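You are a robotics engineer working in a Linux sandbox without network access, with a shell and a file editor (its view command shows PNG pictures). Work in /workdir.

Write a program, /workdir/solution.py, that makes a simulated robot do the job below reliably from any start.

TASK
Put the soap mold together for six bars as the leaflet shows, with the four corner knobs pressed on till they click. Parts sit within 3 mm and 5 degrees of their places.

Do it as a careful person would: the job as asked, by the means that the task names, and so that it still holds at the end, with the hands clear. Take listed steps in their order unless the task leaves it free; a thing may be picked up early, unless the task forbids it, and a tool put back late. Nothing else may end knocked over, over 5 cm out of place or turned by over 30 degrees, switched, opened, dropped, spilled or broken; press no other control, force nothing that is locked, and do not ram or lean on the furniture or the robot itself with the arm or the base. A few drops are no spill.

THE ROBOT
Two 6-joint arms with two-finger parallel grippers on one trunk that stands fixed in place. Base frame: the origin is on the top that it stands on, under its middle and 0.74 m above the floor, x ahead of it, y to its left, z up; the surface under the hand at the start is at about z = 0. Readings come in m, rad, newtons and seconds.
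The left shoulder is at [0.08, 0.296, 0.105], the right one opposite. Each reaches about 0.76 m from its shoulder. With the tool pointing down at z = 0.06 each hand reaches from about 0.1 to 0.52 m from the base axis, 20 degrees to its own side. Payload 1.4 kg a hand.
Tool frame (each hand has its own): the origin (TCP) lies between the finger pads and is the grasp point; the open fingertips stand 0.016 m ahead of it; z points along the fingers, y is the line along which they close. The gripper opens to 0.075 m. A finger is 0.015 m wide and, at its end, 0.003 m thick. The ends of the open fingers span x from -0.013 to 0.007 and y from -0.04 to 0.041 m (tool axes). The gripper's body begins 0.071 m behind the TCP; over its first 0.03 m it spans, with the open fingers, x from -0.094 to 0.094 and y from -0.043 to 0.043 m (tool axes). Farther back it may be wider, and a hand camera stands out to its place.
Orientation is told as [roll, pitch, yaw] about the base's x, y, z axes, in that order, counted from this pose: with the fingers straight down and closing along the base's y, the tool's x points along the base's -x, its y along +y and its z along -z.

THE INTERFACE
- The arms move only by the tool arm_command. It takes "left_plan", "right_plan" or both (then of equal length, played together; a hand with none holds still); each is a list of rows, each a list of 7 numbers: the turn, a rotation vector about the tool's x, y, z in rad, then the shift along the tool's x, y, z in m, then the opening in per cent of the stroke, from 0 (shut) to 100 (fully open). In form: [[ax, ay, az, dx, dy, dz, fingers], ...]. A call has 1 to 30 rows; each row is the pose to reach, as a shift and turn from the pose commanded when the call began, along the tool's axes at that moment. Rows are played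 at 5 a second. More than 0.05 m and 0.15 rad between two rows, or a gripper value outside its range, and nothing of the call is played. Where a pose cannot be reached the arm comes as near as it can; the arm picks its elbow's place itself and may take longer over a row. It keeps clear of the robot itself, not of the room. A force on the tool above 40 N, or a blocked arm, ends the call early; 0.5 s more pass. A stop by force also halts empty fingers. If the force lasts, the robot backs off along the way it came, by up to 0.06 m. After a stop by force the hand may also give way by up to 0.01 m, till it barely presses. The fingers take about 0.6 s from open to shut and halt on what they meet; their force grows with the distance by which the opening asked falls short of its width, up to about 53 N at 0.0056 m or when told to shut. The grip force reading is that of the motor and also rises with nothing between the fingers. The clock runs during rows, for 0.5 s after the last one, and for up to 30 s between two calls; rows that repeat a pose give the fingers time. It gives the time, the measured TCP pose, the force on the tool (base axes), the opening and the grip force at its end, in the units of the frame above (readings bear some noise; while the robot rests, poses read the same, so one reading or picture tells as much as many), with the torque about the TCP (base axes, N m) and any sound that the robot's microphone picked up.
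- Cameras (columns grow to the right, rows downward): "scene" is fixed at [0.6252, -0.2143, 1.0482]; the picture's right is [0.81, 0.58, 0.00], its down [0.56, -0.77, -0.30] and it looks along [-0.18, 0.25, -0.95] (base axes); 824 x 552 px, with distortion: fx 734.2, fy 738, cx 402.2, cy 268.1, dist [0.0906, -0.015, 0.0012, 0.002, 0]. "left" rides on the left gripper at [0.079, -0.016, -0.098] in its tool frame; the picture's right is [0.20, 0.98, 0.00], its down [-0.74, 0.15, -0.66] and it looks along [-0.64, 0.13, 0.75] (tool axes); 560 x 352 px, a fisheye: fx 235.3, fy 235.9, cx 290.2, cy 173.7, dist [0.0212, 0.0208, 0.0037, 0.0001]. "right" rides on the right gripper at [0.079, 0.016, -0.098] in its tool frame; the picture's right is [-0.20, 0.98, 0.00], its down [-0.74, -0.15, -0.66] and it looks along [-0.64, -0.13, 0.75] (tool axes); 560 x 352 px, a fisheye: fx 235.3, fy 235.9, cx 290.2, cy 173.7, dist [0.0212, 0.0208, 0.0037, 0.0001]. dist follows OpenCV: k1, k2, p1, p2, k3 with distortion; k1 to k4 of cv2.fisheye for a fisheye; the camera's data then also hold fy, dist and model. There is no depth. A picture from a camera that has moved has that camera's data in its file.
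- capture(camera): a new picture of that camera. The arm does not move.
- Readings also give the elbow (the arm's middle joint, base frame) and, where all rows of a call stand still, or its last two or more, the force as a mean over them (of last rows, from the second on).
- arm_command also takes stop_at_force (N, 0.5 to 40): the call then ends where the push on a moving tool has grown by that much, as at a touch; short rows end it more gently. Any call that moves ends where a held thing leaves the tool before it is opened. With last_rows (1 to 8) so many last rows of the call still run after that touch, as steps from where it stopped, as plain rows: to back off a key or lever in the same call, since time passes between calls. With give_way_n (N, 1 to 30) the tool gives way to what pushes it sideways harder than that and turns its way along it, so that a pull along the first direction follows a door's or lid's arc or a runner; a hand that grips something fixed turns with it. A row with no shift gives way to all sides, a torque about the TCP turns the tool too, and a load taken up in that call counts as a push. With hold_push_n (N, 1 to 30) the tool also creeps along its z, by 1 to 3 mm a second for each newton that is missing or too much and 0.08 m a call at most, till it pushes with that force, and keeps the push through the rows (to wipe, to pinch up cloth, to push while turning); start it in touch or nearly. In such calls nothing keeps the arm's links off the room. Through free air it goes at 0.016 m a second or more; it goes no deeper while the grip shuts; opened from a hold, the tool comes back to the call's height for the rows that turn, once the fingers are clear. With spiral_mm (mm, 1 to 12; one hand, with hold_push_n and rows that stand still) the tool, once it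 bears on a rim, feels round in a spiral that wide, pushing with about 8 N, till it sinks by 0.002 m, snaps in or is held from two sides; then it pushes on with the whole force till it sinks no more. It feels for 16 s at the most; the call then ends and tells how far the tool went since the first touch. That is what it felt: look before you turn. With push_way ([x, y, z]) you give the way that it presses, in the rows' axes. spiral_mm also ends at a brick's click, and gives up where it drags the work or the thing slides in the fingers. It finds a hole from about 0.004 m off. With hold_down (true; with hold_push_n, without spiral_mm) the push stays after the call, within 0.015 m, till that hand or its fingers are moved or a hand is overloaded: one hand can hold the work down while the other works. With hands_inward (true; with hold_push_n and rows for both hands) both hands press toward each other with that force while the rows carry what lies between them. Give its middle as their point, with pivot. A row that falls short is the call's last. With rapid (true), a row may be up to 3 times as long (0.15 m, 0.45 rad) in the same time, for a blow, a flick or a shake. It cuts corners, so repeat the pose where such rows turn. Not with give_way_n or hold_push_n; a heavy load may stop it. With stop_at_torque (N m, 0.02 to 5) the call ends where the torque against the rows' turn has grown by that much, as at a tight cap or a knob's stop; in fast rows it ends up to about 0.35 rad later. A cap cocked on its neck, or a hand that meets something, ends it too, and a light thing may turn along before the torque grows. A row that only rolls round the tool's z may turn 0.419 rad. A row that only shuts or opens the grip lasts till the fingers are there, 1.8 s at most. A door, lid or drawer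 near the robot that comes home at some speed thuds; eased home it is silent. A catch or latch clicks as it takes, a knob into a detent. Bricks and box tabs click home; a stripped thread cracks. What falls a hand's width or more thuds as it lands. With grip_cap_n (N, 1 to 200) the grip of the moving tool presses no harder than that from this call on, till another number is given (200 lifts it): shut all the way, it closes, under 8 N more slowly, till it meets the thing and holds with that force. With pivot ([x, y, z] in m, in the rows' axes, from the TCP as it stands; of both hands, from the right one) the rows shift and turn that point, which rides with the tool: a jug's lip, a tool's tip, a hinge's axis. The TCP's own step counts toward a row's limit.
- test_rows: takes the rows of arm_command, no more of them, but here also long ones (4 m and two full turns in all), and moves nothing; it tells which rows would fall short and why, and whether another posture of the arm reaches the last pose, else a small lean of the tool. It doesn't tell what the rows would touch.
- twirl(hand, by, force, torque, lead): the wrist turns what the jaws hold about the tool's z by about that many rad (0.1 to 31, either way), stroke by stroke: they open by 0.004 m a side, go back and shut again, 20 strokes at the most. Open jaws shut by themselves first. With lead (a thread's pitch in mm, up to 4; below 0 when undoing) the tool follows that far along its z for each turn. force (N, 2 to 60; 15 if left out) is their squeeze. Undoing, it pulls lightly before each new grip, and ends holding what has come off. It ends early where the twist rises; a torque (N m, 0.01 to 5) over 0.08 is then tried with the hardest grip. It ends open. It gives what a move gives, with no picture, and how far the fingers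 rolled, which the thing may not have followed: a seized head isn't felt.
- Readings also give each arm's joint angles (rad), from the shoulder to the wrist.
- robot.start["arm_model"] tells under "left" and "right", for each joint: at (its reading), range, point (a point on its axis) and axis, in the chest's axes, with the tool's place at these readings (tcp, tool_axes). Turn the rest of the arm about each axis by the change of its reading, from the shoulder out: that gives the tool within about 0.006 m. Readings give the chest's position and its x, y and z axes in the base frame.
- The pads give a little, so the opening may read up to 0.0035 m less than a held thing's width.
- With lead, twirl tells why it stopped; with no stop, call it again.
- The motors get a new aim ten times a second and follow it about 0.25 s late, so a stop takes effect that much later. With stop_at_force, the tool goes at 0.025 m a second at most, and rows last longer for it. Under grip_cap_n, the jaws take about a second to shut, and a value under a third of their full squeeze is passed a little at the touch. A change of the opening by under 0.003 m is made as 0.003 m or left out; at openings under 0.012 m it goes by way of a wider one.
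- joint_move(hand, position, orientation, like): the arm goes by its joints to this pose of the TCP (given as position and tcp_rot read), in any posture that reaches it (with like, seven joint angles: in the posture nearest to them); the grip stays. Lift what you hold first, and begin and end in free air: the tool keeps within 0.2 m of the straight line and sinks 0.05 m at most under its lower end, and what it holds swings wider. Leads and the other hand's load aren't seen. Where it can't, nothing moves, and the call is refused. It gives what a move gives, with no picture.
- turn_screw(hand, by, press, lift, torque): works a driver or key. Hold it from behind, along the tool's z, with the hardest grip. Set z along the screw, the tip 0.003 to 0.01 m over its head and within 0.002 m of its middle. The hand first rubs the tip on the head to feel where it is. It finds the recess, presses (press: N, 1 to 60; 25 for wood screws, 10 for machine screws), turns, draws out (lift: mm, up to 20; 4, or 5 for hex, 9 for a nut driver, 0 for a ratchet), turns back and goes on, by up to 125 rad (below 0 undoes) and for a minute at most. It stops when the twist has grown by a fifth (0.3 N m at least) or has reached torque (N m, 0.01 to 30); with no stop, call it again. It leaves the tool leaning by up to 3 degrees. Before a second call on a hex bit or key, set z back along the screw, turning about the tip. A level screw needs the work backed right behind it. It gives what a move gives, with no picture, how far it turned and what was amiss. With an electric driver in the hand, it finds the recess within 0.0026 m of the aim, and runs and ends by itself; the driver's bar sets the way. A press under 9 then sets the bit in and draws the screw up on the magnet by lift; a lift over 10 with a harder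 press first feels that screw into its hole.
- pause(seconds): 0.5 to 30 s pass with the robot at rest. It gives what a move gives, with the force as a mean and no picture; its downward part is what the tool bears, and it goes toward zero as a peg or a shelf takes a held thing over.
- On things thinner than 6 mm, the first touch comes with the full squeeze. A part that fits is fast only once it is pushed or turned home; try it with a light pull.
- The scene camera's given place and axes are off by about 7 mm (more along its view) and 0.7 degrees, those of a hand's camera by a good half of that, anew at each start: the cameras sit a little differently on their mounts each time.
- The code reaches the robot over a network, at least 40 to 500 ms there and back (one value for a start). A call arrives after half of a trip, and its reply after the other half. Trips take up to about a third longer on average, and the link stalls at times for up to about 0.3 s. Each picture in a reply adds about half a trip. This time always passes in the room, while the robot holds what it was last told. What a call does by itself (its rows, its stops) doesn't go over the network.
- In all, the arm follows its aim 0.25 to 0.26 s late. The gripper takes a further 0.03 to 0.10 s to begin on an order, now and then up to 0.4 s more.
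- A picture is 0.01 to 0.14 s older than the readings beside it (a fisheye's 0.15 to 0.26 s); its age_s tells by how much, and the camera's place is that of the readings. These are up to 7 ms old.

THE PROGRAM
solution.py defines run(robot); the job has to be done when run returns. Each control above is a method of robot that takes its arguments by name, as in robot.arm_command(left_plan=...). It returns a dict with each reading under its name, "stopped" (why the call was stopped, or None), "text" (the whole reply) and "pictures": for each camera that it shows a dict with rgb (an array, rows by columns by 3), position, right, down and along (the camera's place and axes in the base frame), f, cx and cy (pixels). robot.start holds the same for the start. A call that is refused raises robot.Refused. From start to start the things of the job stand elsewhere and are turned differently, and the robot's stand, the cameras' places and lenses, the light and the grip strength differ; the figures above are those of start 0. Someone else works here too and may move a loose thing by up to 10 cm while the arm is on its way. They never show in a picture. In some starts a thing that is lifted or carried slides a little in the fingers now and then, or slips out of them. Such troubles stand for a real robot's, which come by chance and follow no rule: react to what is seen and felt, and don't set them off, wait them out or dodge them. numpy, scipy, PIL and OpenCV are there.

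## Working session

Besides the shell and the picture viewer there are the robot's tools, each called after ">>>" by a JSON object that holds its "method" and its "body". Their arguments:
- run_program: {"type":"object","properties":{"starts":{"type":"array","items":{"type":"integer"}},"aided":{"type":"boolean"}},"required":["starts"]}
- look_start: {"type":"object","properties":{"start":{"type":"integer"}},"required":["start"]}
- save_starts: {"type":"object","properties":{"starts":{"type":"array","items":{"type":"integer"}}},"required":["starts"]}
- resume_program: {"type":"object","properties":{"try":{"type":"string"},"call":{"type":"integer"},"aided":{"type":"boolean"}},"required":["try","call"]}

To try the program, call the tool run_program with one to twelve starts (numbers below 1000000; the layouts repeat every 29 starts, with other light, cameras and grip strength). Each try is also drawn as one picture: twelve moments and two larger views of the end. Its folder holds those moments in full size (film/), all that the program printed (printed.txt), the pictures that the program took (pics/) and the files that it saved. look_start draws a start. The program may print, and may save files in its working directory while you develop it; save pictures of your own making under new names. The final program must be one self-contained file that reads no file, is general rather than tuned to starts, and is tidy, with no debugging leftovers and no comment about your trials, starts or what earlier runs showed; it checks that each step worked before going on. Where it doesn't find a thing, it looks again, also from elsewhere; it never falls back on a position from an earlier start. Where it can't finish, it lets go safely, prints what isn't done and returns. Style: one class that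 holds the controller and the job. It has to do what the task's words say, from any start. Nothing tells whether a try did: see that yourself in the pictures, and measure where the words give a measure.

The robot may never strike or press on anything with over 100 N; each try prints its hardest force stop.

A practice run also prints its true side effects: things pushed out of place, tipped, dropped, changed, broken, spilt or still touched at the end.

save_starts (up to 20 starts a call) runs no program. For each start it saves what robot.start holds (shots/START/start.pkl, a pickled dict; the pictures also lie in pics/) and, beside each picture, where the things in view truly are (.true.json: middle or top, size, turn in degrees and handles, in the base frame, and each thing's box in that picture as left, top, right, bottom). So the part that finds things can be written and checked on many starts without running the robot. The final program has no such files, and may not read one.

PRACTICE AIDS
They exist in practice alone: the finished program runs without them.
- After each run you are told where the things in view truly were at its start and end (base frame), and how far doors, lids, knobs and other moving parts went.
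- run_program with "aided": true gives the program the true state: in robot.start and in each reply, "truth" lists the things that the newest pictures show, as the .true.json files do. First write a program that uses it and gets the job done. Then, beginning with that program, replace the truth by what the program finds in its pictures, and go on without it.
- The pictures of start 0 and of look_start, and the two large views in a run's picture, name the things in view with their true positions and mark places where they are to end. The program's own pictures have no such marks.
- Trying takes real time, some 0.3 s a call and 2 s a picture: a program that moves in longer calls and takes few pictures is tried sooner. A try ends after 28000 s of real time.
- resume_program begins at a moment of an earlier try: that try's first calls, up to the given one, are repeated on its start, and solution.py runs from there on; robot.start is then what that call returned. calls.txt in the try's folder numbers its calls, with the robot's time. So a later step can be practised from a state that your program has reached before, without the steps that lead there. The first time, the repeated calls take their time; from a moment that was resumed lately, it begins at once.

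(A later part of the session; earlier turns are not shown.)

```bash
cd /workdir; wc -l src/*; cat src/a_head.py
```

```text
  492 src/a_head.py
  380 src/b_see.py
  230 src/c_move.py
  633 src/d_job.py
    4 src/e_tail.py
 1739 total
"""Puts the six-bar soap mold together: long walls, short walls, long divider, cross dividers, corner knobs.

Everything the cameras see is matched edge by edge against a model of the parts. One Kalman filter holds the poses
of the things together with the errors of the arms and cameras, so each look also calibrates the arm that took it.
"""
from itertools import product
from types import SimpleNamespace as Data

import cv2
import numpy as np
from numpy.linalg import inv, norm
from scipy.spatial.transform import Rotation

MM, DEG = 1e-3, np.pi / 180
X, Y, Z = 0, 1, 2
EYE = np.eye(4)
SIGNS = (-1, 1)


def mesh(*ranges):
    """All combinations of the values, one a row."""
    return np.array(list(product(*ranges)), float)


def piecewise(function, rows, size=400):
    """Applies a function to many rows a few at a time, which spares memory."""
    return np.concatenate([function(rows[first:first + size]) for first in range(0, max(len(rows), 1), size)])


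# ---------------------------------------------------------------- poses (all of these also take stacks of poses)

def shift(x=0., y=0., z=0.):
    place = np.stack(np.broadcast_arrays(x, y, z), -1)
    pose = np.tile(EYE, place.shape[:-1] + (1, 1))
    pose[..., :3, 3] = place
    return pose


def spin(axis, angle):
    pose = np.tile(EYE, np.shape(angle) + (1, 1))
    i, j = (axis + 1) % 3, (axis + 2) % 3
    pose[..., i, i] = pose[..., j, j] = np.cos(angle)
    pose[..., j, i] = np.sin(angle)
    pose[..., i, j] = -pose[..., j, i]
    return pose


def planar(x, y, yaw, z=0.):
    return shift(x, y, z) @ spin(Z, yaw)


def from_vector(vector):
    """The pose that a rotation vector followed by a position stands for."""
    pose = shift(*np.moveaxis(vector[..., 3:], -1, 0))
    pose[..., :3, :3] = Rotation.from_rotvec(vector[..., :3]).as_matrix()
    return pose


def to_vector(pose):
    return np.concatenate([Rotation.from_matrix(pose[..., :3, :3]).as_rotvec(), pose[..., :3, 3]], -1)


def carry(pose, points):
    return points @ pose[..., :3, :3].swapaxes(-1, -2) + pose[..., None, :3, 3]


def yaw_of(pose):
    return np.arctan2(pose[..., 1, 0], pose[..., 0, 0])


def level(pose):
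    return planar(*pose[:2, 3], yaw_of(pose))


def wrap(angle, period=2 * np.pi):
    return (angle + period / 2) % period - period / 2


def between(start, end, share):
    """Poses on the straight way from start to end."""
    return start @ from_vector(np.multiply.outer(share, to_vector(inv(start) @ end)))


def spread(turn, move):
    """Standard deviations of a pose, from degrees about and millimetres along its axes."""
    return np.r_[np.broadcast_to(turn, 3) * DEG, np.broadcast_to(move, 3) * MM]


# ---------------------------------------------------------------- the arms

SIDE = {'left': 1, 'right': -1}
DOWN = np.diag([-1., 1., -1., 1.])
AXES = [Z, Y, Y, Y, X, Z]
LINKS = [shift(0.02), shift(z=0.264), shift(-0.06, 0, 0.245), shift(z=0.074), shift(z=0.0353), shift(0.044, 0, 0.131)]
LOWEST = np.array([-2.57, -1.53, 0.33, -1.53, -1.53, -2.05])
HIGHEST = np.array([2.57, 2.05, 3.05, 1.53, 1.53, 2.05])
STIFFNESS = np.array([80, 80, 80, 10, 10, 10])


def root_of(hand):
    return np.array([0.06, 0.3 * SIDE[hand], 0.105])


def pointing(yaw, tilt):
    """The tool turned to a heading and tipped that far forward from straight down."""
    return spin(Z, yaw) @ spin(Y, -np.asarray(tilt)) @ DOWN


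def arm_frames(hand, joints):
    """The frames of the six joints and of the tool."""
    pose, frames = shift(*root_of(hand)), []
    for index, (axis, link) in enumerate(zip(AXES, LINKS)):
        frames.append(pose @ spin(axis, joints[..., index]))
        pose = frames[-1] @ link
    return np.stack(frames + [pose], -3)


def joints_for(hand, pose):
    """Elbow-up joint angles for a tool pose; out of reach, those of the stretched arm."""
    wrist = pose[..., :3, 3] - 0.1663 * pose[..., :3, Z] - 0.044 * pose[..., :3, X] - root_of(hand)
    heading = np.arctan2(wrist[..., Y], wrist[..., X])
    turn = spin(Z, -heading) @ pose
    pitch = np.arctan2(turn[..., 0, 2], turn[..., 2, 2]) % (2 * np.pi)
    out = np.hypot(wrist[..., X], wrist[..., Y]) - 0.02 - 0.074 * np.sin(pitch)
    up = wrist[..., Z] - 0.074 * np.cos(pitch)
    upper, fore = 0.264, np.hypot(0.245, 0.06)
    bend = np.arccos(np.clip((out ** 2 + up ** 2 - upper ** 2 - fore ** 2) / (2 * upper * fore), -1, 1))
    shoulder = np.arctan2(out, up) - np.arctan2(fore * np.sin(bend), upper + fore * np.cos(bend))
    elbow = bend + np.arctan2(0.06, 0.245)
    return np.stack([heading, shoulder, elbow, pitch - shoulder - elbow, -np.arcsin(np.clip(turn[..., 1, 2], -1, 1)),
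                     np.arctan2(turn[..., 1, 0], turn[..., 1, 1])], -1)


def windup(hand, joints, point, force):
    """How far the soft joints have to be commanded beyond their place to push with a force at a point."""
    links = arm_frames(hand, joints)
    return np.cross(links[range(6), :3, AXES], point - links[:6, :3, 3]) @ force / STIFFNESS


def slack(joints):
    """How far the tightest joint is from its limit; the elbow counts half, as it straightens fast."""
    return np.minimum((joints - LOWEST) * [1, 1, 0.5, 1, 1, 1], HIGHEST - joints).min(-1)


def gripper_boxes(gap):
    """The fingers, slice by slice, and the gripper's body, in the tool frame."""
    slices = ((16, 6, -6, 3), (6, -6, -16, 6), (-6, -18, -26, 11), (-18, -30, -36, 17), (-30, -44, -48, 24),
              (-44, -60, -54, 25))
    fingers = [(far, 8, side * gap / MM / 2, side * (gap / MM / 2 + thick), back, front)
               for front, back, far, thick in slices for side in SIGNS]
    return as_boxes(fingers + [(-94, 7, -45, 45, -100, -60)])


def arm_balls(hand, joints, gap):
    """Balls that cover an arm: their middles and radii, the fingers' first."""
    fingers = [(x, side * (gap / MM / 2 + y), z, radius) for side in SIGNS for x, y, z, radius in
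               ((2, 1, 12, 4), (-4, 2, 2, 5), (3, 2, 2, 5), (-12, 4, -10, 7), (1, 4, -10, 7), (-22, 7, -24, 10),
                (-2, 7, -24, 10), (-34, 12, -44, 15), (-8, 12, -44, 15))]
    body = [(x, y, -84, 28) for x in (-72, -20) for y in (-24, 24)]
    camera = [(81, -16 * SIDE[hand], -101, 22), (45, -10 * SIDE[hand], -105, 14), (-44, 0, -128, 40)]
    links = {6: fingers + body + camera, 4: [(0, 0, 0, 42)], 3: [(0, 0, 0, 42)],
             2: [(0, 0, 0, 50), (-55, 0, 60, 42), (-60, 0, 120, 36), (-60, 0, 180, 36)],
             1: [(0, 0, 130, 42), (0, 0, 195, 42)]}
    frames = arm_frames(hand, joints)
    middles = [carry(frames[..., link, :, :], np.array(balls)[:, :3] * MM) for link, balls in links.items()]
    return np.concatenate(middles, -2), np.array([ball[3] for balls in links.values() for ball in balls]) * MM


# ---------------------------------------------------------------- shapes (dimensions in millimetres)

def as_boxes(rows):
    """Rows of (x, x, y, y, z, z) as pairs of lowest and highest corners in metres."""
    return np.sort(np.array(rows, float).reshape(-1, 3, 2), 2).swapaxes(1, 2) * MM


def along_lines(lines, step=MM):
    """Points along line segments, with the step from each to the next."""
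    points, steps = [], []
    for start, end in lines:
        count = max(1, round(norm(end - start) / step))
        points.append(start + np.outer((np.arange(count) + 0.5) / count, end - start))
        steps.append(np.tile((end - start) / count, (count, 1)))
    return np.concatenate(points), np.concatenate(steps)


def solid(rows, plain=()):
    """A union of boxes with points on its edges. The plain boxes only hide and obstruct."""
    boxes, unit, lines = as_boxes(rows), np.eye(3, dtype=bool), []
    for (low, high), axis in product(boxes, range(3)):
        for pick in product((False, True), repeat=2):
            start = np.where(np.insert(pick, axis, False), high, low)
            lines.append((start, np.where(unit[axis], high, start)))
    points, steps = along_lines(lines)
    across = np.roll(steps > 0, 1, 1), np.roll(steps > 0, 2, 1)
    filled = 0
    for a, b in product(SIGNS, SIGNS):
        probe = (points + 0.1 * MM * (a * across[0] + b * across[1]))[:, None]
        filled = filled + ((probe > boxes[:, 0]) & (probe < boxes[:, 1])).all(2).any(1)
    edge = filled % 2 == 1
    return Data(points=points[edge], steps=steps[edge], boxes=as_boxes(list(rows) + list(plain)), kind='solid')


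def wireframe(lines, rows=()):
    points, steps = along_lines(np.array(lines, float).reshape(-1, 2, 3) * MM)
    return Data(points=points, steps=steps, boxes=as_boxes(rows), kind='wire')


def plate(thickness, *bands):
    """An upright plate along x, standing on z = 0, from bands (x, x, z, z) that are mirrored about its middle."""
    shape = solid([(side * x0, side * x1, -thickness / 2, thickness / 2, z0, z1)
                   for x0, x1, z0, z1 in bands for side in SIGNS])
    shape.thickness, shape.half = thickness * MM, shape.boxes[..., X].max()
    return shape


def base_shape():
    rows, pins = [(-110, 110, -76, 76, 3, 22)], []
    post = [(-6, 10, -6, 10)] + [fin for s in SIGNS for fin in ((-14, -6, 3.9 * s, 7.1 * s), (3.9 * s, 7.1 * s, -14, -6))]
    for a, b in product(SIGNS, SIGNS):
        rows += [(a * (90 + x0), a * (90 + x1), b * (56 + y0), b * (56 + y1), 22, 72.5) for x0, x1, y0, y1 in post]
        pins.append((a * 87, a * 93, b * 53, b * 59, 72.5, 83))
    return solid(rows, pins)


def leaflet_shape():
    """The leaflet's easel: the outline of its printed face, and steps that enclose it."""
    corners = [(-210, -90, 3), (210, -90, 3), (210, 55, 262), (-210, 55, 262)]
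    steps = [(-210, 210, -97 + 147 * z / 265, 97, z, z + 26.5) for z in np.arange(10) * 26.5]
    return wireframe([corners[i - 1] + corners[i] for i in range(4)], steps)


def finger_shape(hand):
    """The outline of the open fingers as their own camera sees it."""
    lines = np.array([(-0.3, 37, 15.4, -51.3, 39.2, -48.8), (7.6, 40.8, 9, 7.3, 45.4, -15.2),
                      (7.8, 45.4, -15.4, 7.7, 61.5, -53.9), (-1.9, -34.5, 11.6, -42.1, -36.4, -34.4),
                      (8.8, -37.8, 7.9, 8.1, -42.2, -12.6), (8.8, -41, -12.6, 8.6, -55.4, -46.6),
                      (7.4, -57.9, -47, 7.8, -57.9, -67.1), (6.5, -14.1, -63.7, 5.7, -2.7, -63.5),
                      (-0.9, 0.6, -70.2, -0.9, 28.7, -70.2), (9.7, 36.7, 9.1, 9.6, 39.3, 9.5),
                      (9.3, -37.6, 9.7, 8.9, -34.5, 10.3)])
    return wireframe(lines * np.tile([1, -SIDE[hand], 1], 2))


FLOOR, POST_TOP, PIN_TOP, BOARD_TOP = 22 * MM, 72.5 * MM, 83 * MM, 10 * MM
KNOB_RADIUS, KNOB_HALF = 14.5 * MM, 8.5 * MM
POSTS = np.array([(a * 90 * MM, b * 56 * MM, POST_TOP) for a, b in product(SIGNS, SIGNS)])
KNOB = Data(boxes=as_boxes([(-13.5, 13.5, -7, 7, -8.5, 8.5), (-7, 7, -13.5, 13.5, -8.5, 8.5),
                            (-11, 11, -11, 11, -8.5, 8.5)]), kind='knob', thickness=2 * KNOB_RADIUS)
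KNOBS = [f'knob {index}' for index in range(4)]
PLATES = {
    'long wall': plate(6, (0, 83, 0, 35.7), (0, 26.35, 35.7, 50), (31.65, 83, 35.7, 50)),
    'short wall': plate(6, (0, 49, 0, 35.7), (2.65, 49, 35.7, 50)),
    'long divider': plate(4, (0, 86.3, 0, 24.6), (0, 26.4, 24.6, 50), (31.6, 86.3, 24.6, 50), (86.3, 93, 36.3, 50)),
    'cross divider': plate(4, (2.65, 52.15, 0, 25.8), (0, 52.15, 25.8, 50), (52.15, 59, 36.3, 50), (0, 16.8, 50, 70))}
STANDS = {
    'long board': [(kind, planar(0, y * MM, 0, BOARD_TOP)) for kind, y in
                   (('long wall', -65), ('long wall', 5), ('long divider', 75))],
    'short board': [(kind, planar(x * MM, 45 * MM, 90 * DEG, BOARD_TOP)) for kind, x in
                    (('short wall', -72), ('short wall', -20), ('cross divider', 32), ('cross divider', 84))]}
SEATS = {
    'long wall': [planar(0, side * 56 * MM, 0, FLOOR) for side in SIGNS],
    'short wall': [planar(side * 90 * MM, 0, 90 * DEG, FLOOR) for side in SIGNS],
    'long divider': [planar(0, 0, 0, FLOOR)],
    'cross divider': [planar(side * 29 * MM, 0, 90 * DEG, FLOOR) for side in SIGNS],
    'knob': [shift(*post + [0, 0, KNOB_HALF]) for post in POSTS]}


def board_shape(name):
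    """A parts board with the clips that its plates stand in."""
    rows = [(-115, 115, -120, 120, 0, 10)]
    for (kind, stand), a, b in product(STANDS[name], SIGNS, SIGNS):
        half = PLATES[kind].thickness / MM / 2
        clip = np.array([(a * 27.4, b * (half + 1.4), 0), (a * 42.6, b * (half + 7.2), 14)])
        rows.append((carry(stand, clip * MM) / MM).T.round(3).ravel())
    return solid(rows)


def knob_outline(eye):
    """Points on the edges of a knob that is seen from the eye, with their steps."""
    angles = np.linspace(0, 2 * np.pi, 90, endpoint=False)
    outward = np.c_[np.cos(angles), np.sin(angles), 0 * angles]
    radius, half = KNOB_RADIUS - 0.3 * MM, KNOB_HALF - 0.4 * MM  # its rims are rounded
    near = outward @ eye > radius
    points, steps = [], []
    for side in SIGNS:
        rim = outward[near | (side * eye[Z] > half)]
        points.append(radius * rim + [0, 0, side * half])
        steps.append(np.cross([0, 0, MM], rim))
    for flank in radius * outward[near != np.roll(near, 1)]:
        more = along_lines([(flank - [0, 0, half], flank + [0, 0, half])])
        points.append(more[0])
        steps.append(more[1])
    return np.concatenate(points), np.concatenate(steps)


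def knob_height(tilt):
    """How high a knob's middle is over what it rests on."""
    return KNOB_RADIUS * abs(np.sin(tilt)) + KNOB_HALF * abs(np.cos(tilt))


def hidden(points, eye, boxes, skin=0.2 * MM):
    """Which of the points the boxes hide from the eye."""
    def crossed(ends, boxes):
        ray = (eye - ends)[:, None] + 1e-12
        a, b = (boxes[:, 0] + skin - ends[:, None]) / ray, (boxes[:, 1] - skin - ends[:, None]) / ray
        enter, leave = np.minimum(a, b).max(2), np.maximum(a, b).min(2)
        return ((enter < leave) & (leave > 0) & (enter < 1)).any(1)

    suspect = crossed(points, np.array([[boxes[:, 0].min(0), boxes[:, 1].max(0)]]))
    suspect[suspect] = crossed(points[suspect], boxes)
    return suspect


def distance_to(boxes, points):
    """Signed distance from each point to the nearest box."""
    beyond = np.maximum(boxes[:, 0] - points[..., None, :], points[..., None, :] - boxes[:, 1])
    return (norm(np.maximum(beyond, 0), axis=-1) + np.minimum(beyond.max(-1), 0)).min(-1)


# ---------------------------------------------------------------- pictures

def camera_pose(shot):
    pose = shift(*shot['position'])
    pose[:3, :3] = Rotation.from_matrix(np.c_[shot['right'], shot['down'], shot['along']]).as_matrix()
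    return pose


def develop(camera, shot):
    """A picture with its lens data and a smoothed copy in which dark and bright edges weigh more alike."""
    rgb = np.asarray(shot['rgb'], np.float32)
    return Data(camera=camera, lens=shot, rgb=rgb, size=np.array(rgb.shape[1::-1]), gaps=None, odds={},
                smooth=cv2.GaussianBlur(rgb, (0, 0), 0.7))


def project(picture, points):
    """Pixels of points that are given in the camera's frame."""
    lens = picture.lens
    k = lens['dist']
    x, y, z = np.moveaxis(points, -1, 0)
    if lens['model'] == 'fisheye':
        radius = np.hypot(x, y) + 1e-9
        angle = np.arctan2(radius, z)
        square = np.minimum(angle * angle, 2.5)
        scale = angle * (1 + square * (k[0] + square * (k[1] + square * (k[2] + square * k[3])))) / radius
        u, v = x * scale, y * scale
    else:
        x, y = x / np.maximum(z, 1e-3), y / np.maximum(z, 1e-3)
        square = np.minimum(x * x + y * y, 1.5)
        scale = 1 + square * (k[0] + square * (k[1] + square * k[4]))
        u = x * scale + 2 * k[2] * x * y + k[3] * (square + 2 * x * x)
        v = y * scale + k[2] * (square + 2 * y * y) + 2 * k[3] * x * y
    return np.stack([lens['f'] * u + lens['cx'], lens['fy'] * v + lens['cy']], -1)


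def in_view(picture, pixels):
    inside = ((pixels > 2) & (pixels < picture.size - 3)).all(-1)
    if picture.lens['model'] == 'fisheye':
        inside &= norm(pixels - [picture.lens['cx'], picture.lens['cy']], axis=-1) < 1.15 * picture.lens['f']
    return inside


def sample(image, pixels, how=cv2.INTER_LINEAR):
    return cv2.remap(image, pixels.astype(np.float32), None, how, borderMode=cv2.BORDER_REPLICATE)


def nearest_edges(picture, pixels, normals, reach):
    """For each pixel, how far along its normal the best edge lies, and how clear that edge is (0 to 1)."""
    offsets = np.arange(-reach - 1, reach + 1.01, 0.5)
    line = pixels[:, None] + offsets[:, None] * normals[:, None]
    tangent = normals[:, None, ::-1] * [1, -1]
    profile = sum(sample(picture.smooth, line + side * tangent, cv2.INTER_CUBIC) for side in (-1, 0, 1)) / 3
    slope = np.sqrt(((profile[:, 2:] - profile[:, :-2]) ** 2).mean(2))
    before, peak, after, offsets = slope[:, :-2], slope[:, 1:-1], slope[:, 2:], offsets[2:-2]
    merit = np.where((peak > before) & (peak >= after), np.sqrt(peak), 0) * np.exp(-(offsets / reach) ** 2 / 0.72)
    best = np.arange(len(pixels)), merit.argmax(1)
    fine = 0.25 * (before - after)[best] / np.minimum((before - 2 * peak + after)[best], -1e-6)
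    clear = np.clip((peak[best] - 1) / 5, 0, 1) * (merit[best] > 0)
    return offsets[best[1]] + np.clip(fine, -0.5, 0.5), clear


def edge_gaps(picture):
    """For eight directions of the normal, each pixel's distance to the next edge of about that direction."""
    if picture.gaps is None:
        image = cv2.GaussianBlur(picture.smooth, (0, 0), 0.8)
        dx, dy = cv2.Sobel(image, -1, 1, 0), cv2.Sobel(image, -1, 0, 1)
        edges = cv2.Canny(dx.astype(np.int16), dy.astype(np.int16), 14, 32, L2gradient=True) > 0
        angle = np.arctan2(2 * (dx * dy).sum(2), (dx * dx - dy * dy).sum(2)) / 2
        picture.gaps = np.stack([
            cv2.distanceTransform(np.uint8(~edges | (abs(wrap(angle - k * np.pi / 8, np.pi)) > 0.36)), cv2.DIST_L2, 3)
            for k in range(8)])
    return picture.gaps


def edge_odds(picture, blur):
    """How much nearer than usual each pixel is to an edge of each direction."""
    if blur not in picture.odds:
        near = np.exp(-0.5 * (np.minimum(edge_gaps(picture), 50) / blur) ** 2)
        picture.odds[blur] = np.float16(near - 0.7 * np.stack([cv2.blur(layer, (41, 41)) for layer in near]))
    return picture.odds[blur]


def colour_cues(rgb, table):
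    """Per pixel, how much it looks like the boards' wood, the walls' green, white plastic or print, and its darkness."""
    red, green, blue = np.moveaxis(np.float32(rgb / table), -1, 0) + 0.05
    grey = np.minimum(green, 1.15 * blue)
    paper = cv2.morphologyEx(grey, cv2.MORPH_CLOSE, np.ones((9, 9)))
    return {'wood': np.clip(np.minimum(red - blue, 4 * (red - green) + 0.2) / red / 0.4, 0, 1),
            'green': np.clip((green - np.maximum(red, blue)) / green / 0.12, 0, 1),
            'white': np.clip(np.log(np.minimum(red, grey)), -0.1, 0.5),
            'print': np.clip((paper - grey) / paper / 0.15 - 0.3, 0, 1) * np.clip((paper - 0.95) / 0.15, 0, 1),
            'dark': -np.log(np.maximum(red, np.maximum(green, blue)))}


def rim_pattern(cue, height, half_x, half_y, width=0.015):
    """Patches (cue, height, x, y, half sizes, weight) that favour a rectangle which has the cue and ends there."""
    return [patch for side, out in product(SIGNS, SIGNS) for patch in (
        (cue, height, side * (half_x + out * width / 2), 0, width / 2, half_y, -out / 4),
        (cue, height, 0, side * (half_y + out * width / 2), half_x, width / 2, -out / 4))]


def board_pattern(name):
    walls = [(stand[:2, 3], abs(stand[:2, X]) * PLATES[kind].half + 0.006) for kind, stand in STANDS[name]
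             if 'wall' in kind]
    return rim_pattern('wood', BOARD_TOP, 0.115, 0.12) + [('green', 0.045, *at, *half, 0.3) for at, half in walls]


PATTERNS = {
    'base': rim_pattern('white', FLOOR, 0.11, 0.076) + [('print', FLOOR, 0, 0, 0.12, 0.09, -0.5)],
    'long board': board_pattern('long board'),
    'short board': board_pattern('short board'),
    'leaflet': [('white', 0, 0, -0.09 - out * 0.01, 0.21, 0.01, -out) for out in SIGNS]
    + [('print', 0, 0, -0.135, 0.21, 0.04, -3)]
    + [patch for z in (0.03, 0.06, 0.09, 0.15, 0.2) for patch in (
        ('print', z, 0, 0.555 * z - 0.097, 0.2, 0.016, 1), ('print', z, -0.24, 0.555 * z - 0.097, 0.025, 0.016, -0.2),
        ('print', z, 0.24, 0.555 * z - 0.097, 0.025, 0.016, -0.2))]}
SHAPES = {'base': base_shape(), 'long board': board_shape('long board'), 'short board': board_shape('short board'),
          'leaflet': leaflet_shape()}
PLAY, TOOL_PLAY = np.full(6, 0.3 * DEG), spread(0.1, 0.8)
IN_CLIPS = spread((1.5, 0.1, 0.5), (1.5, 0.6, 0.1))
GRIPPED, SLIPPED = spread((0.8, 0.4, 0.8), (0.8, 1, 0.8)), spread((2, 7, 2), (5, 1, 5))
IN_HAND, CREEP = spread((0.2, 0.05, 0.2), 0.2), spread((0, 0, 0.1), (0.2, 0.2, 0))
GOOD_FIT = 0.45

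# ---------------------------------------------------------------- grips

TILTS = np.arange(25, 56, 5) * DEG
GRIP_AT = {'long wall': -0.048, 'short wall': -0.016, 'long divider': -0.05, 'cross divider': -0.03}
HALF_TURNS = spin(Z, np.array([0, np.pi]))
HOVER = 0.075
COMFORT = 0.2
PRESS_TILTS = np.arange(10, 36, 5) * DEG
KNOB_TILTS = np.arange(-35, 46, 5) * DEG
HEADINGS = np.arange(0, 360, 15) * DEG
KNOB_GAP = 0.046
SPARE = 0.026
LEAN = 11 * DEG
FETCH_ZONE = as_boxes([(-115, 190, -110, 110, 0, 10), (-115, 115, -120, 120, 0, 10)])
SHELF = 0.6


def plate_grips(kind):
    """Tool poses in a plate's frame, by end and tilt. From there the hand camera sees along the plate."""
    return HALF_TURNS[:, None] @ shift(GRIP_AT[kind], 0, 0.042) @ pointing(0, TILTS)


def heading_to(hand, places):
    away = places - root_of(hand)
    return np.arctan2(away[..., Y], away[..., X])


def pinching(places, headings, tilts, depth=3 * MM):
    """Tool poses that have the middle of a knob that deep between the fingertips."""
    return shift(*np.moveaxis(places, -1, 0)) @ pointing(headings, tilts) @ shift(-2 * MM, 0, depth - 16 * MM)


def rim_of(name):
    """Points round the foot of the base or of a board."""
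    low, high = SHAPES[name].boxes[0]
    corners = np.array([(low[X], low[Y]), (high[X], low[Y]), (high[X], high[Y]), (low[X], high[Y])])
    corners = np.c_[corners, np.full(4, 0.008)]
    return np.r_[corners, along_lines(zip(corners, np.roll(corners, 1, 0)), 0.025)[0]]


def towed(base, post, moves, swing=1.1, steps=8):
    """Where the base slides, step by step, while a post is moved straight: by (x, y, sense of the grip's twist)."""
    grip, yaw, poses = carry(base, post[None])[:, :2], np.full(len(moves), yaw_of(base)), []
    step = moves[:, :2] / steps
    for _ in range(steps):
        lever = spin(Z, yaw)[:, :2, :2] @ post[:2]
        trail = (lever[:, X] * step[:, Y] - lever[:, Y] * step[:, X]) / (0.13 ** 2 + post[:2] @ post[:2])
        yaw, grip = yaw + swing * (trail + 1.4 * moves[:, 2] * norm(step, axis=1)), grip + step
        poses.append(planar(*grip.T, yaw) @ shift(-post[X], -post[Y]))
    return np.stack(poses, 1)
```

```bash
cd /workdir; cat src/b_see.py
```

```text
# ---------------------------------------------------------------- the robot and its job

OPEN = 0.075
CELL = 0.005
FLAT = (0.05, 0.05)


class MoldAssembler:
    """Sees, moves and does the job. Frames are named: the hands, their cameras and the things."""

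    def __init__(self, robot):
        self.robot, self.reading = robot, robot.start
        self.random = np.random.default_rng(0)
        self.state, self.cov, self.frames = np.zeros(0), np.zeros((0, 0)), {}
        self.joints, self.offsets, self.plays, self.seen_from = {}, {}, {}, {}
        self.command, self.opening, self.trim, self.homes, self.adrift = {}, {}, {}, {}, set()
        self.barred, self.mirages, self.heard = {hand: [] for hand in SIDE}, [], ''
        self.board_home, self.unchecked, self.tows, self.setbacks = None, None, 0, 0
        shots = robot.start['pictures']
        self.add('scene', None, camera_pose(shots['scene']), spread(0.6, (6, 6, 12)))
        for hand in SIDE:
            self.joints[hand] = self.seen_from[hand] = joints_for(hand, self.read_pose(hand))
            self.offsets[hand], self.plays[hand] = self.allot(np.full(6, 2.2 * DEG)), self.allot(PLAY)
            self.add(hand, None, EYE, TOOL_PLAY)
            self.add(hand + ' camera', hand, inv(self.read_pose(hand)) @ camera_pose(shots[hand]),
                     spread(0.4, (2.5, 2.5, 4)))

    # ------------------------------------------------------------ what is known

    def allot(self, sigmas):
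        """Adds unknowns to the filter and returns where they are."""
        start = len(self.state)
        self.state = np.r_[self.state, 0 * sigmas]
        self.cov = np.pad(self.cov, (0, len(sigmas)))
        self.cov[start:, start:] = np.diag(sigmas ** 2)
        return slice(start, len(self.state))

    def add(self, name, parent, pose, sigmas, shape=None):
        """Puts a frame at a pose in its parent, forgetting where it was."""
        if name not in self.frames:
            self.frames[name] = Data(slot=self.allot(sigmas), shape=shape)
        frame = self.frames[name]
        frame.parent, frame.rest, frame.shape = parent, pose, shape or frame.shape
        self.state[frame.slot] = self.cov[frame.slot] = self.cov[:, frame.slot] = 0
        self.doubt(name, sigmas)

    def doubt(self, name, sigmas, axes=EYE):
        """Makes a frame's pose less sure: about its own axes, and along them or some others that are given in it."""
        slot, root = self.frames[name].slot, np.diag(sigmas)
        root[3:] = axes[:3, :3] @ root[3:]
        self.cov[slot, slot] += root @ root.T

    def fade(self, slot, sigmas, keep):
        """Lets an error that comes and goes be forgotten in part."""
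        self.state[slot] *= keep
        self.cov[slot] *= keep
        self.cov[:, slot] *= keep
        self.cov[slot, slot] += np.diag(sigmas ** 2) * (1 - keep ** 2)

    def bias(self, hand):
        return self.state[self.offsets[hand]] + self.state[self.plays[hand]]

    def pose(self, name, within=None):
        return self.locate(name)[0] if within is None else inv(self.locate(within)[0]) @ self.locate(name)[0]

    def locate(self, name):
        """A frame's true pose, and the twist about the origin that each unknown gives it."""
        if name is None:
            return EYE, np.zeros((6, len(self.state)))
        frame = self.frames[name]
        pose, twists = self.locate(frame.parent)
        if name in SIDE:
            links = arm_frames(name, self.joints[name] + self.bias(name))
            pose, axes = links[6], links[range(6), :3, AXES]
            twists[:, self.offsets[name]] = twists[:, self.plays[name]] = np.c_[axes, np.cross(links[:6, :3, 3], axes)].T
        pose = pose @ frame.rest @ from_vector(self.state[frame.slot])
        own = twists[:, frame.slot]
        own[:3, :3] = own[3:, 3:] = pose[:3, :3]
        own[3:, :3] = np.cross(pose[:3, 3], pose[:3, :3].T).T
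        return pose, twists

    def things(self):
        return [name for name, frame in self.frames.items() if frame.shape and len(frame.shape.boxes)]

    def on(self, parent):
        return [name for name in self.things() if self.frames[name].parent == parent]

    def read_pose(self, hand):
        pose = shift(*self.reading[hand + '_position'])
        pose[:3, :3] = Rotation.from_euler('xyz', self.reading[hand + '_tcp_rot']).as_matrix()
        return pose @ DOWN

    def gap(self, hand):
        return self.reading[hand + '_finger_gap']

    # ------------------------------------------------------------ matching pictures

    def snap(self, camera):
        if camera in SIDE:
            keep = np.exp(-0.03 - norm(self.joints[camera] - self.seen_from[camera]) / 0.5)
            self.fade(self.plays[camera], PLAY, keep)
            self.fade(self.frames[camera].slot, TOOL_PLAY, keep)
            self.seen_from[camera] = self.joints[camera]
        shot = self.robot.capture(camera=camera)['pictures'][camera]
        return develop(camera + ' camera' if camera in SIDE else camera, shot)

    def concealed(self, camera, points, owner=None):
        """Which points the things or the arms hide from a camera."""
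        eye = self.pose(camera)[None, :3, 3]
        gone = np.zeros(len(points), bool)
        covers = [(name, self.frames[name].shape.boxes, 0.2 * MM) for name in self.things()
                  if name != owner or self.frames[name].shape.kind == 'solid']
        for hand in SIDE:
            if self.frames[camera].parent == hand:
                covers.append((hand, gripper_boxes(self.gap(hand) + 2 * MM), -1.5 * MM))
                continue
            middles, radii = arm_balls(hand, self.joints[hand] + self.bias(hand), self.gap(hand))
            rays, ends = points - eye, middles - eye
            share = np.clip(rays @ ends.T / (rays ** 2).sum(1)[:, None], 0, 1)
            gone |= (norm(share[..., None] * rays[:, None] - ends, axis=2) < radii + 8 * MM).any(1)
        for name, boxes, skin in covers:
            back = inv(self.pose(name))
            gone[~gone] = hidden(carry(back, points[~gone]), carry(back, eye)[0], boxes, skin)
        return gone

    def outline(self, picture, name):
        """Edge points of a thing that should show in the picture, some pixels apart, with their steps."""
        shape, view = self.frames[name].shape, self.pose(name, picture.camera)
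        points, steps = knob_outline(inv(view)[:3, 3]) if shape is KNOB else (shape.points, shape.steps)
        pixels = project(picture, carry(view, points))
        pitch = norm(project(picture, carry(view, points + steps)) - pixels, axis=1)
        keep = in_view(picture, pixels) & (np.arange(len(points)) * 0.618034 % 1 < pitch / (1.5 if shape is KNOB else 4))
        if len(shape.boxes):
            keep[keep] = ~self.concealed(picture.camera, carry(self.pose(name), points[keep]), name)
        return points[keep], steps[keep]

    def imaged(self, picture, name, points, steps):
        """Where edge points fall in the picture, their normals there, and how the unknowns move them in space."""
        (pose, twists), (camera, camera_twists) = self.locate(name), self.locate(picture.camera)
        view = inv(camera) @ pose
        seen = carry(view, points)
        pixels = project(picture, seen)
        normals = (project(picture, carry(view, points + 0.1 * steps)) - pixels)[:, ::-1] * [-1, 1]
        twists = twists - camera_twists
        turns = camera[:3, :3].T @ twists[:3]
        moves = camera[:3, :3].T @ (twists[3:] + np.cross(twists[:3].T, camera[:3, 3]).T)
        return Data(seen=seen, pixels=pixels, normals=normals / (norm(normals, axis=1)[:, None] + 1e-12),
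                    twists=np.r_[turns, moves])

    def guesses(self, picture, names):
        """States that lay the outlines near edges, evolved from all that the present doubt allows."""
        values, vectors = np.linalg.eigh(self.cov)
        root = vectors * np.sqrt(np.maximum(values, 0))
        seen, normals, motion = [], [], []
        for name in names:
            points, steps = self.outline(picture, name)
            some = self.random.permutation(len(points))[:max(60, 360 // len(names))]
            edge = self.imaged(picture, name, points[some], steps[some])
            twists = (edge.twists @ root).T
            seen.append(edge.seen)
            normals.append(edge.normals)
            motion.append(np.cross(twists[:, None, :3], edge.seen) + twists[:, None, 3:])
        seen, normals, motion = np.concatenate(seen), np.concatenate(normals), np.concatenate(motion, 1)
        if len(seen) < 20:
            return []
        swing = (motion / norm(seen, axis=1)[:, None]).reshape(len(root), -1) * picture.lens['f'] / np.sqrt(len(seen))
        basis, sizes, _ = np.linalg.svd(swing, full_matrices=False)
        if sizes[0] < 1.5:
            return []
        basis, sizes = basis[:, sizes > 0.5], sizes[sizes > 0.5]
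        motion = np.float32(basis.T @ motion.reshape(len(root), -1))
        sector = np.int32(np.round(np.arctan2(normals[:, 1], normals[:, 0]) * 8 / np.pi)) % 8
        crowd = 1.3 * self.random.standard_normal((1500, len(sizes)))
        for level in np.round(np.linspace(np.clip(np.log(sizes[0] / 3.75) / np.log(1.5), 0, 4), 0, 3)):
            odds = edge_odds(picture, 1.5 ** (level + 1))
            for _ in range(4):
                pixels = project(picture, np.float32(seen) + (np.float32(crowd) @ motion).reshape(len(crowd), -1, 3))
                column, row = np.moveaxis(np.int32(np.clip(pixels + 0.5, 0, picture.size - 1)), -1, 0)
                support = np.float32(odds[sector, row, column]) * in_view(picture, pixels)
                merit = 120 * support.mean(1) - (crowd ** 2).sum(1) / 2
                best = crowd[np.argsort(-merit)[:90]]
                a, b, c = best[self.random.integers(len(best), size=(3, 400))]
                crowd = np.r_[best, a + 0.5 * (b - c)]
        distinct = []
        for one in best:
            if all(norm((one - other) * sizes) > 3 for other in distinct):
                distinct.append(one)
        return [self.state + root @ basis @ one for one in distinct[:3]]

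    def refine(self, picture, names, start):
        """Pulls the outlines onto the picture's edges from a state. Leaves the filter as it was."""
        prior, self.state = self.state, start
        unit = np.eye(len(prior))
        for turn, reach in enumerate((4, 3, 3, 2, 2, 2)):
            if turn in (0, 3):
                outlines = {name: self.outline(picture, name) for name in names}
            fit = Data(information={}, quality={}, counts={}, score=0)
            pull = 0 * prior
            for name, (points, steps) in outlines.items():
                fit.counts[name], fit.quality[name] = len(points), 0
                if len(points) < 8:
                    continue
                edge = self.imaged(picture, name, points, steps)
                miss, clear = nearest_edges(picture, edge.pixels, edge.normals, reach)
                slopes = np.stack([((project(picture, edge.seen + step) - edge.pixels) * edge.normals).sum(1) / 1e-5
                                   for step in 1e-5 * np.eye(3)], 1)
                slopes = np.c_[np.cross(edge.seen, slopes), slopes]
                weighted = slopes.T * clear / (1 + (miss / (0.35 * reach)) ** 2) / (0.5 * reach) ** 2
                fit.information[name] = edge.twists.T @ (weighted @ slopes) @ edge.twists
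                pull += edge.twists.T @ (weighted @ miss)
                hits = np.sqrt(clear) * np.exp(-miss ** 2 / 1.6)
                fit.quality[name] = hits.mean()
                fit.score += 0.5 * (hits - 0.35).sum()
            information = sum(fit.information.values(), 0 * unit)
            gain = np.linalg.solve(information @ self.cov + unit, pull + information @ (self.state - prior))
            self.state = prior + self.cov @ gain
        fit.state, self.state = self.state, prior
        fit.score -= gain @ self.cov @ gain / 2
        return fit

    def match(self, picture, names):
        starts = [self.state] + self.guesses(picture, names)
        return max((self.refine(picture, names, start) for start in starts), key=lambda fit: fit.score)

    def learn(self, picture, names, fit=None):
        """Matches things in a picture, learns from those that fit and returns their names."""
        fit = fit or self.match(picture, names)
        good = [name for name in names if fit.quality[name] > GOOD_FIT]
        if good and any(name not in good for name in fit.information):
            fit = self.refine(picture, good, fit.state)
        if good:
            information = sum(fit.information.values(), 0 * self.cov)
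            cov = np.linalg.solve(self.cov @ information + np.eye(len(self.state)), self.cov)
            self.state, self.cov = fit.state, (cov + cov.T) / 2
        return good

    # ------------------------------------------------------------ searching the table

    def overhead(self, picture, cell=CELL):
        """Returns the table's grid and a function that lays a colour cue, as seen at some height, onto it."""
        grid = np.stack(np.meshgrid(np.arange(-0.1, 1.1, cell), np.arange(-0.5, 0.8, cell), indexing='ij'), -1)
        view = inv(self.pose(picture.camera))

        def lay(image, height):
            pixels = project(picture, carry(view, np.dstack([grid, np.full(grid.shape[:2], height)])))
            return sample(image, pixels), in_view(picture, pixels)

        colours, seen = lay(picture.smooth, 0)
        colours = colours[seen & (abs(grid - [0.45, 0]) < [0.35, 0.3]).all(2)]
        tint = colours[:, 0] / (colours[:, 2] + 1)
        cues = colour_cues(picture.smooth, np.median(colours[tint < np.percentile(tint, 60)], 0))
        return grid, lambda cue, height: np.multiply(*lay(np.float32(cues[cue]), height))

    def candidates(self, picture, name, near=None):
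        """The likeliest poses of a flat-standing thing, by its colours."""
        grid, lay = self.overhead(picture)
        layers = {key: lay(*key) for key in {patch[:2] for patch in PATTERNS[name]}}
        span = np.arange(-50, 51) * CELL
        best, best_yaw = np.full(grid.shape[:2], -9.), np.zeros(grid.shape[:2])
        for yaw in np.arange(0, 180 if name == 'base' else 360, 5) * DEG:
            u, v = np.add.outer(span * np.cos(yaw), span * np.sin(yaw)), np.add.outer(-span * np.sin(yaw), span * np.cos(yaw))
            kernels = dict.fromkeys(layers, 0)
            for cue, height, x, y, half_x, half_y, weight in PATTERNS[name]:
                patch = (abs(u - x) < half_x) & (abs(v - y) < half_y)
                kernels[cue, height] += weight * patch / patch.sum()
            votes = sum(cv2.filter2D(layers[key], -1, np.float32(kernels[key]), borderType=cv2.BORDER_CONSTANT)
                        for key in layers)
            if name == 'leaflet':
                towards = self.pose(picture.camera)[:2, 3] - grid
                votes[towards @ [np.sin(yaw), -np.cos(yaw)] < 0.5 * norm(towards, axis=2)] = -9
            best, best_yaw = np.maximum(best, votes), np.where(votes > best, yaw, best_yaw)
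        if near is not None:
            best[norm(grid - near, axis=2) > 0.2] = -9
        poses = []
        for _ in range(6 if name == 'leaflet' else 3):
            cell = np.unravel_index(best.argmax(), best.shape)
            poses.append(planar(*grid[cell], best_yaw[cell]))
            best[norm(grid - grid[cell], axis=2) < 0.03] = -9
        return poses

    def find(self, picture, name):
        """Searches the scene picture for the base, a board or the leaflet. Tells whether it is there."""
        before = self.pose(name) if name in self.frames else None
        poses = self.candidates(picture, name, None if before is None else before[:2, 3])
        loose = spread(FLAT + (4,), (30, 25, 0.2) if name == 'leaflet' else (6, 6, 0.2))
        if before is None:
            self.add(name, None, EYE, loose, SHAPES[name])
            for index, (kind, stand) in enumerate(STANDS.get(name, ())):
                self.add(f'{kind} {index}', name, stand, IN_CLIPS, PLATES[kind])
        elif name != 'leaflet':
            period = np.pi if name == 'base' else np.pi / 2
            poses = [planar(*pose[:2, 3], yaw_of(before) + wrap(yaw_of(pose) - yaw_of(before), period))
                     for pose in poses]
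        if before is None and name in STANDS:
            poses = [pose @ spin(Z, turn) for pose in poses for turn in (0, np.pi)]
        names, trials = self.family(name), []
        for pose in poses + ([] if before is None else [before]):
            self.add(name, None, pose, loose)
            trials.append((self.match(picture, names).score, pose))
        self.add(name, None, max(trials, key=lambda trial: trial[0])[1], loose)
        if name in self.learn(picture, names):
            return True
        if before is not None:
            self.add(name, None, before, loose)
        return False

    def dark_spots(self, picture):
        """Where the scene picture shows spots of a knob's size that are darker than all around, the likeliest first."""
        cell, height = 2 * MM, 0.016
        grid, lay = self.overhead(picture, cell)
        dark, votes = lay('dark', height), 0
        for angle in np.arange(16) * np.pi / 8:
            steps = np.outer([6 * MM, 10 * MM, 13 * MM, 22 * MM], [np.cos(angle), np.sin(angle)]) / cell
            *inside, outside = (np.roll(dark, step, (0, 1)) for step in np.int32(steps.round()))
            votes = votes + np.clip((np.max(inside, 0) + np.mean(inside, 0)) / 2 - outside, -0.2, 0.3) / 4.8
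        votes = cv2.blur(votes, (3, 3)) - cv2.blur(lay('green', height) + lay('wood', height) ** 4 / 2, (9, 9))
        peaks = (votes == cv2.dilate(votes, np.ones((15, 15)))) & (votes > 0.6)
        places = np.c_[grid[peaks], np.full(peaks.sum(), height)]
        strayed = distance_to(SHAPES['short board'].boxes[:1], carry(inv(self.pose('short board')), places))
        places = places[np.argsort(np.clip(strayed - 0.03, 0, 0.4) / 2 - votes[peaks])]
        return places[~self.concealed('scene', places) & (self.room_at(places) > 0)]

    def spot_knobs(self, picture):
        """Notes, roughly, where the loose knobs are."""
        names = [name for name in KNOBS if name not in self.frames or self.frames[name].parent is None]
        for name in self.waiting('knob'):
            if name in names:
                self.frames[name].shape = None
        places = []
        for place in self.dark_spots(picture):
            if all(norm((place - other)[:2]) > 0.02 for other in places + self.mirages):
                places.append(place)
        for name, place in zip(names, places):
            self.add(name, None, shift(*place), spread(0, 4), KNOB)

    def knob_rests(self, place):
        """How a knob may lie on the scene camera's ray to a place: flat, on its side or leaning on a board's edge."""
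        eye, rests = self.pose('scene')[:3, 3], []
        board = min((self.pose(name) for name in STANDS), key=lambda pose: norm(pose[:3, 3] - place))
        local = carry(inv(board), place[None])[0, :2]
        beyond = abs(local) - SHAPES['short board'].boxes[0, 1, :2]
        for floor, possible in ((0, beyond.max() > 0), (BOARD_TOP, beyond.max() < 0.012)):
            if possible:
                rests += [(floor, 0, 0, (0.3, 0.3))] + [(floor, yaw, 88 * DEG, (8, 2)) for yaw in HEADINGS[:12:2]]
        for axis in (X, Y):
            if -0.008 < beyond[axis] < 0.025 and beyond.max() < 0.025:
                outward = yaw_of(board) + axis * np.pi / 2 + np.pi * (local[axis] < 0)
                rests.append((0, outward, 32 * DEG, (4, 5)))
        for floor, yaw, tilt, doubt in rests:
            middle = eye + (place - eye) * (floor + knob_height(tilt) - eye[Z]) / (place - eye)[Z]
            yield shift(*middle) @ spin(Z, yaw) @ spin(Y, tilt), spread(doubt + (0,), 0)

    def hole_shows(self, picture, name):
        """Whether the face of a knob that is turned to the camera has the hole in its middle."""
        view = self.pose(name, picture.camera)
        radii, angles = np.meshgrid(np.array([1, 2, 3, 8, 10, 12]) * MM, HEADINGS)
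        face = np.sign(inv(view)[Z, 3]) * KNOB_HALF
        points = np.dstack([radii * np.cos(angles), radii * np.sin(angles), 0 * radii + face])
        light = sample(picture.smooth, project(picture, carry(view, points))).mean(2)
        log('     face', round(np.percentile(light[:, :3], 30) / np.median(light[:, 3:]), 2), np.median(light[:, 3:]), (inv(view)[:3, 3] / norm(view[:3, 3])).round(2))
        return np.percentile(light[:, :3], 30) < 0.75 * np.median(light[:, 3:])

    def make_out(self, picture, name):
        """Finds how a loose knob lies from a hand's picture. Tells whether there is one."""
        def suppose(pose, sigmas):
            self.add(name, None, pose, sigmas)
            self.doubt(name, spread(0, (4, 4, 0.5)), inv(pose))

        trials, place = [], self.pose(name)[:3, 3]
        for rest in self.knob_rests(place):
            suppose(*rest)
            trials.append((self.match(picture, [name]).score, rest))
        log('     rests', ' '.join(f'{np.arccos(rest[0][2, 2]) / DEG:.0f}/{rest[0][2, 3] / MM:.0f}:{score:.0f}' for score, rest in trials))
        suppose(*max(trials, key=lambda trial: trial[0])[1])
        if self.learn(picture, [name]):
            return True
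        self.mirages.append(place)
        return False
```

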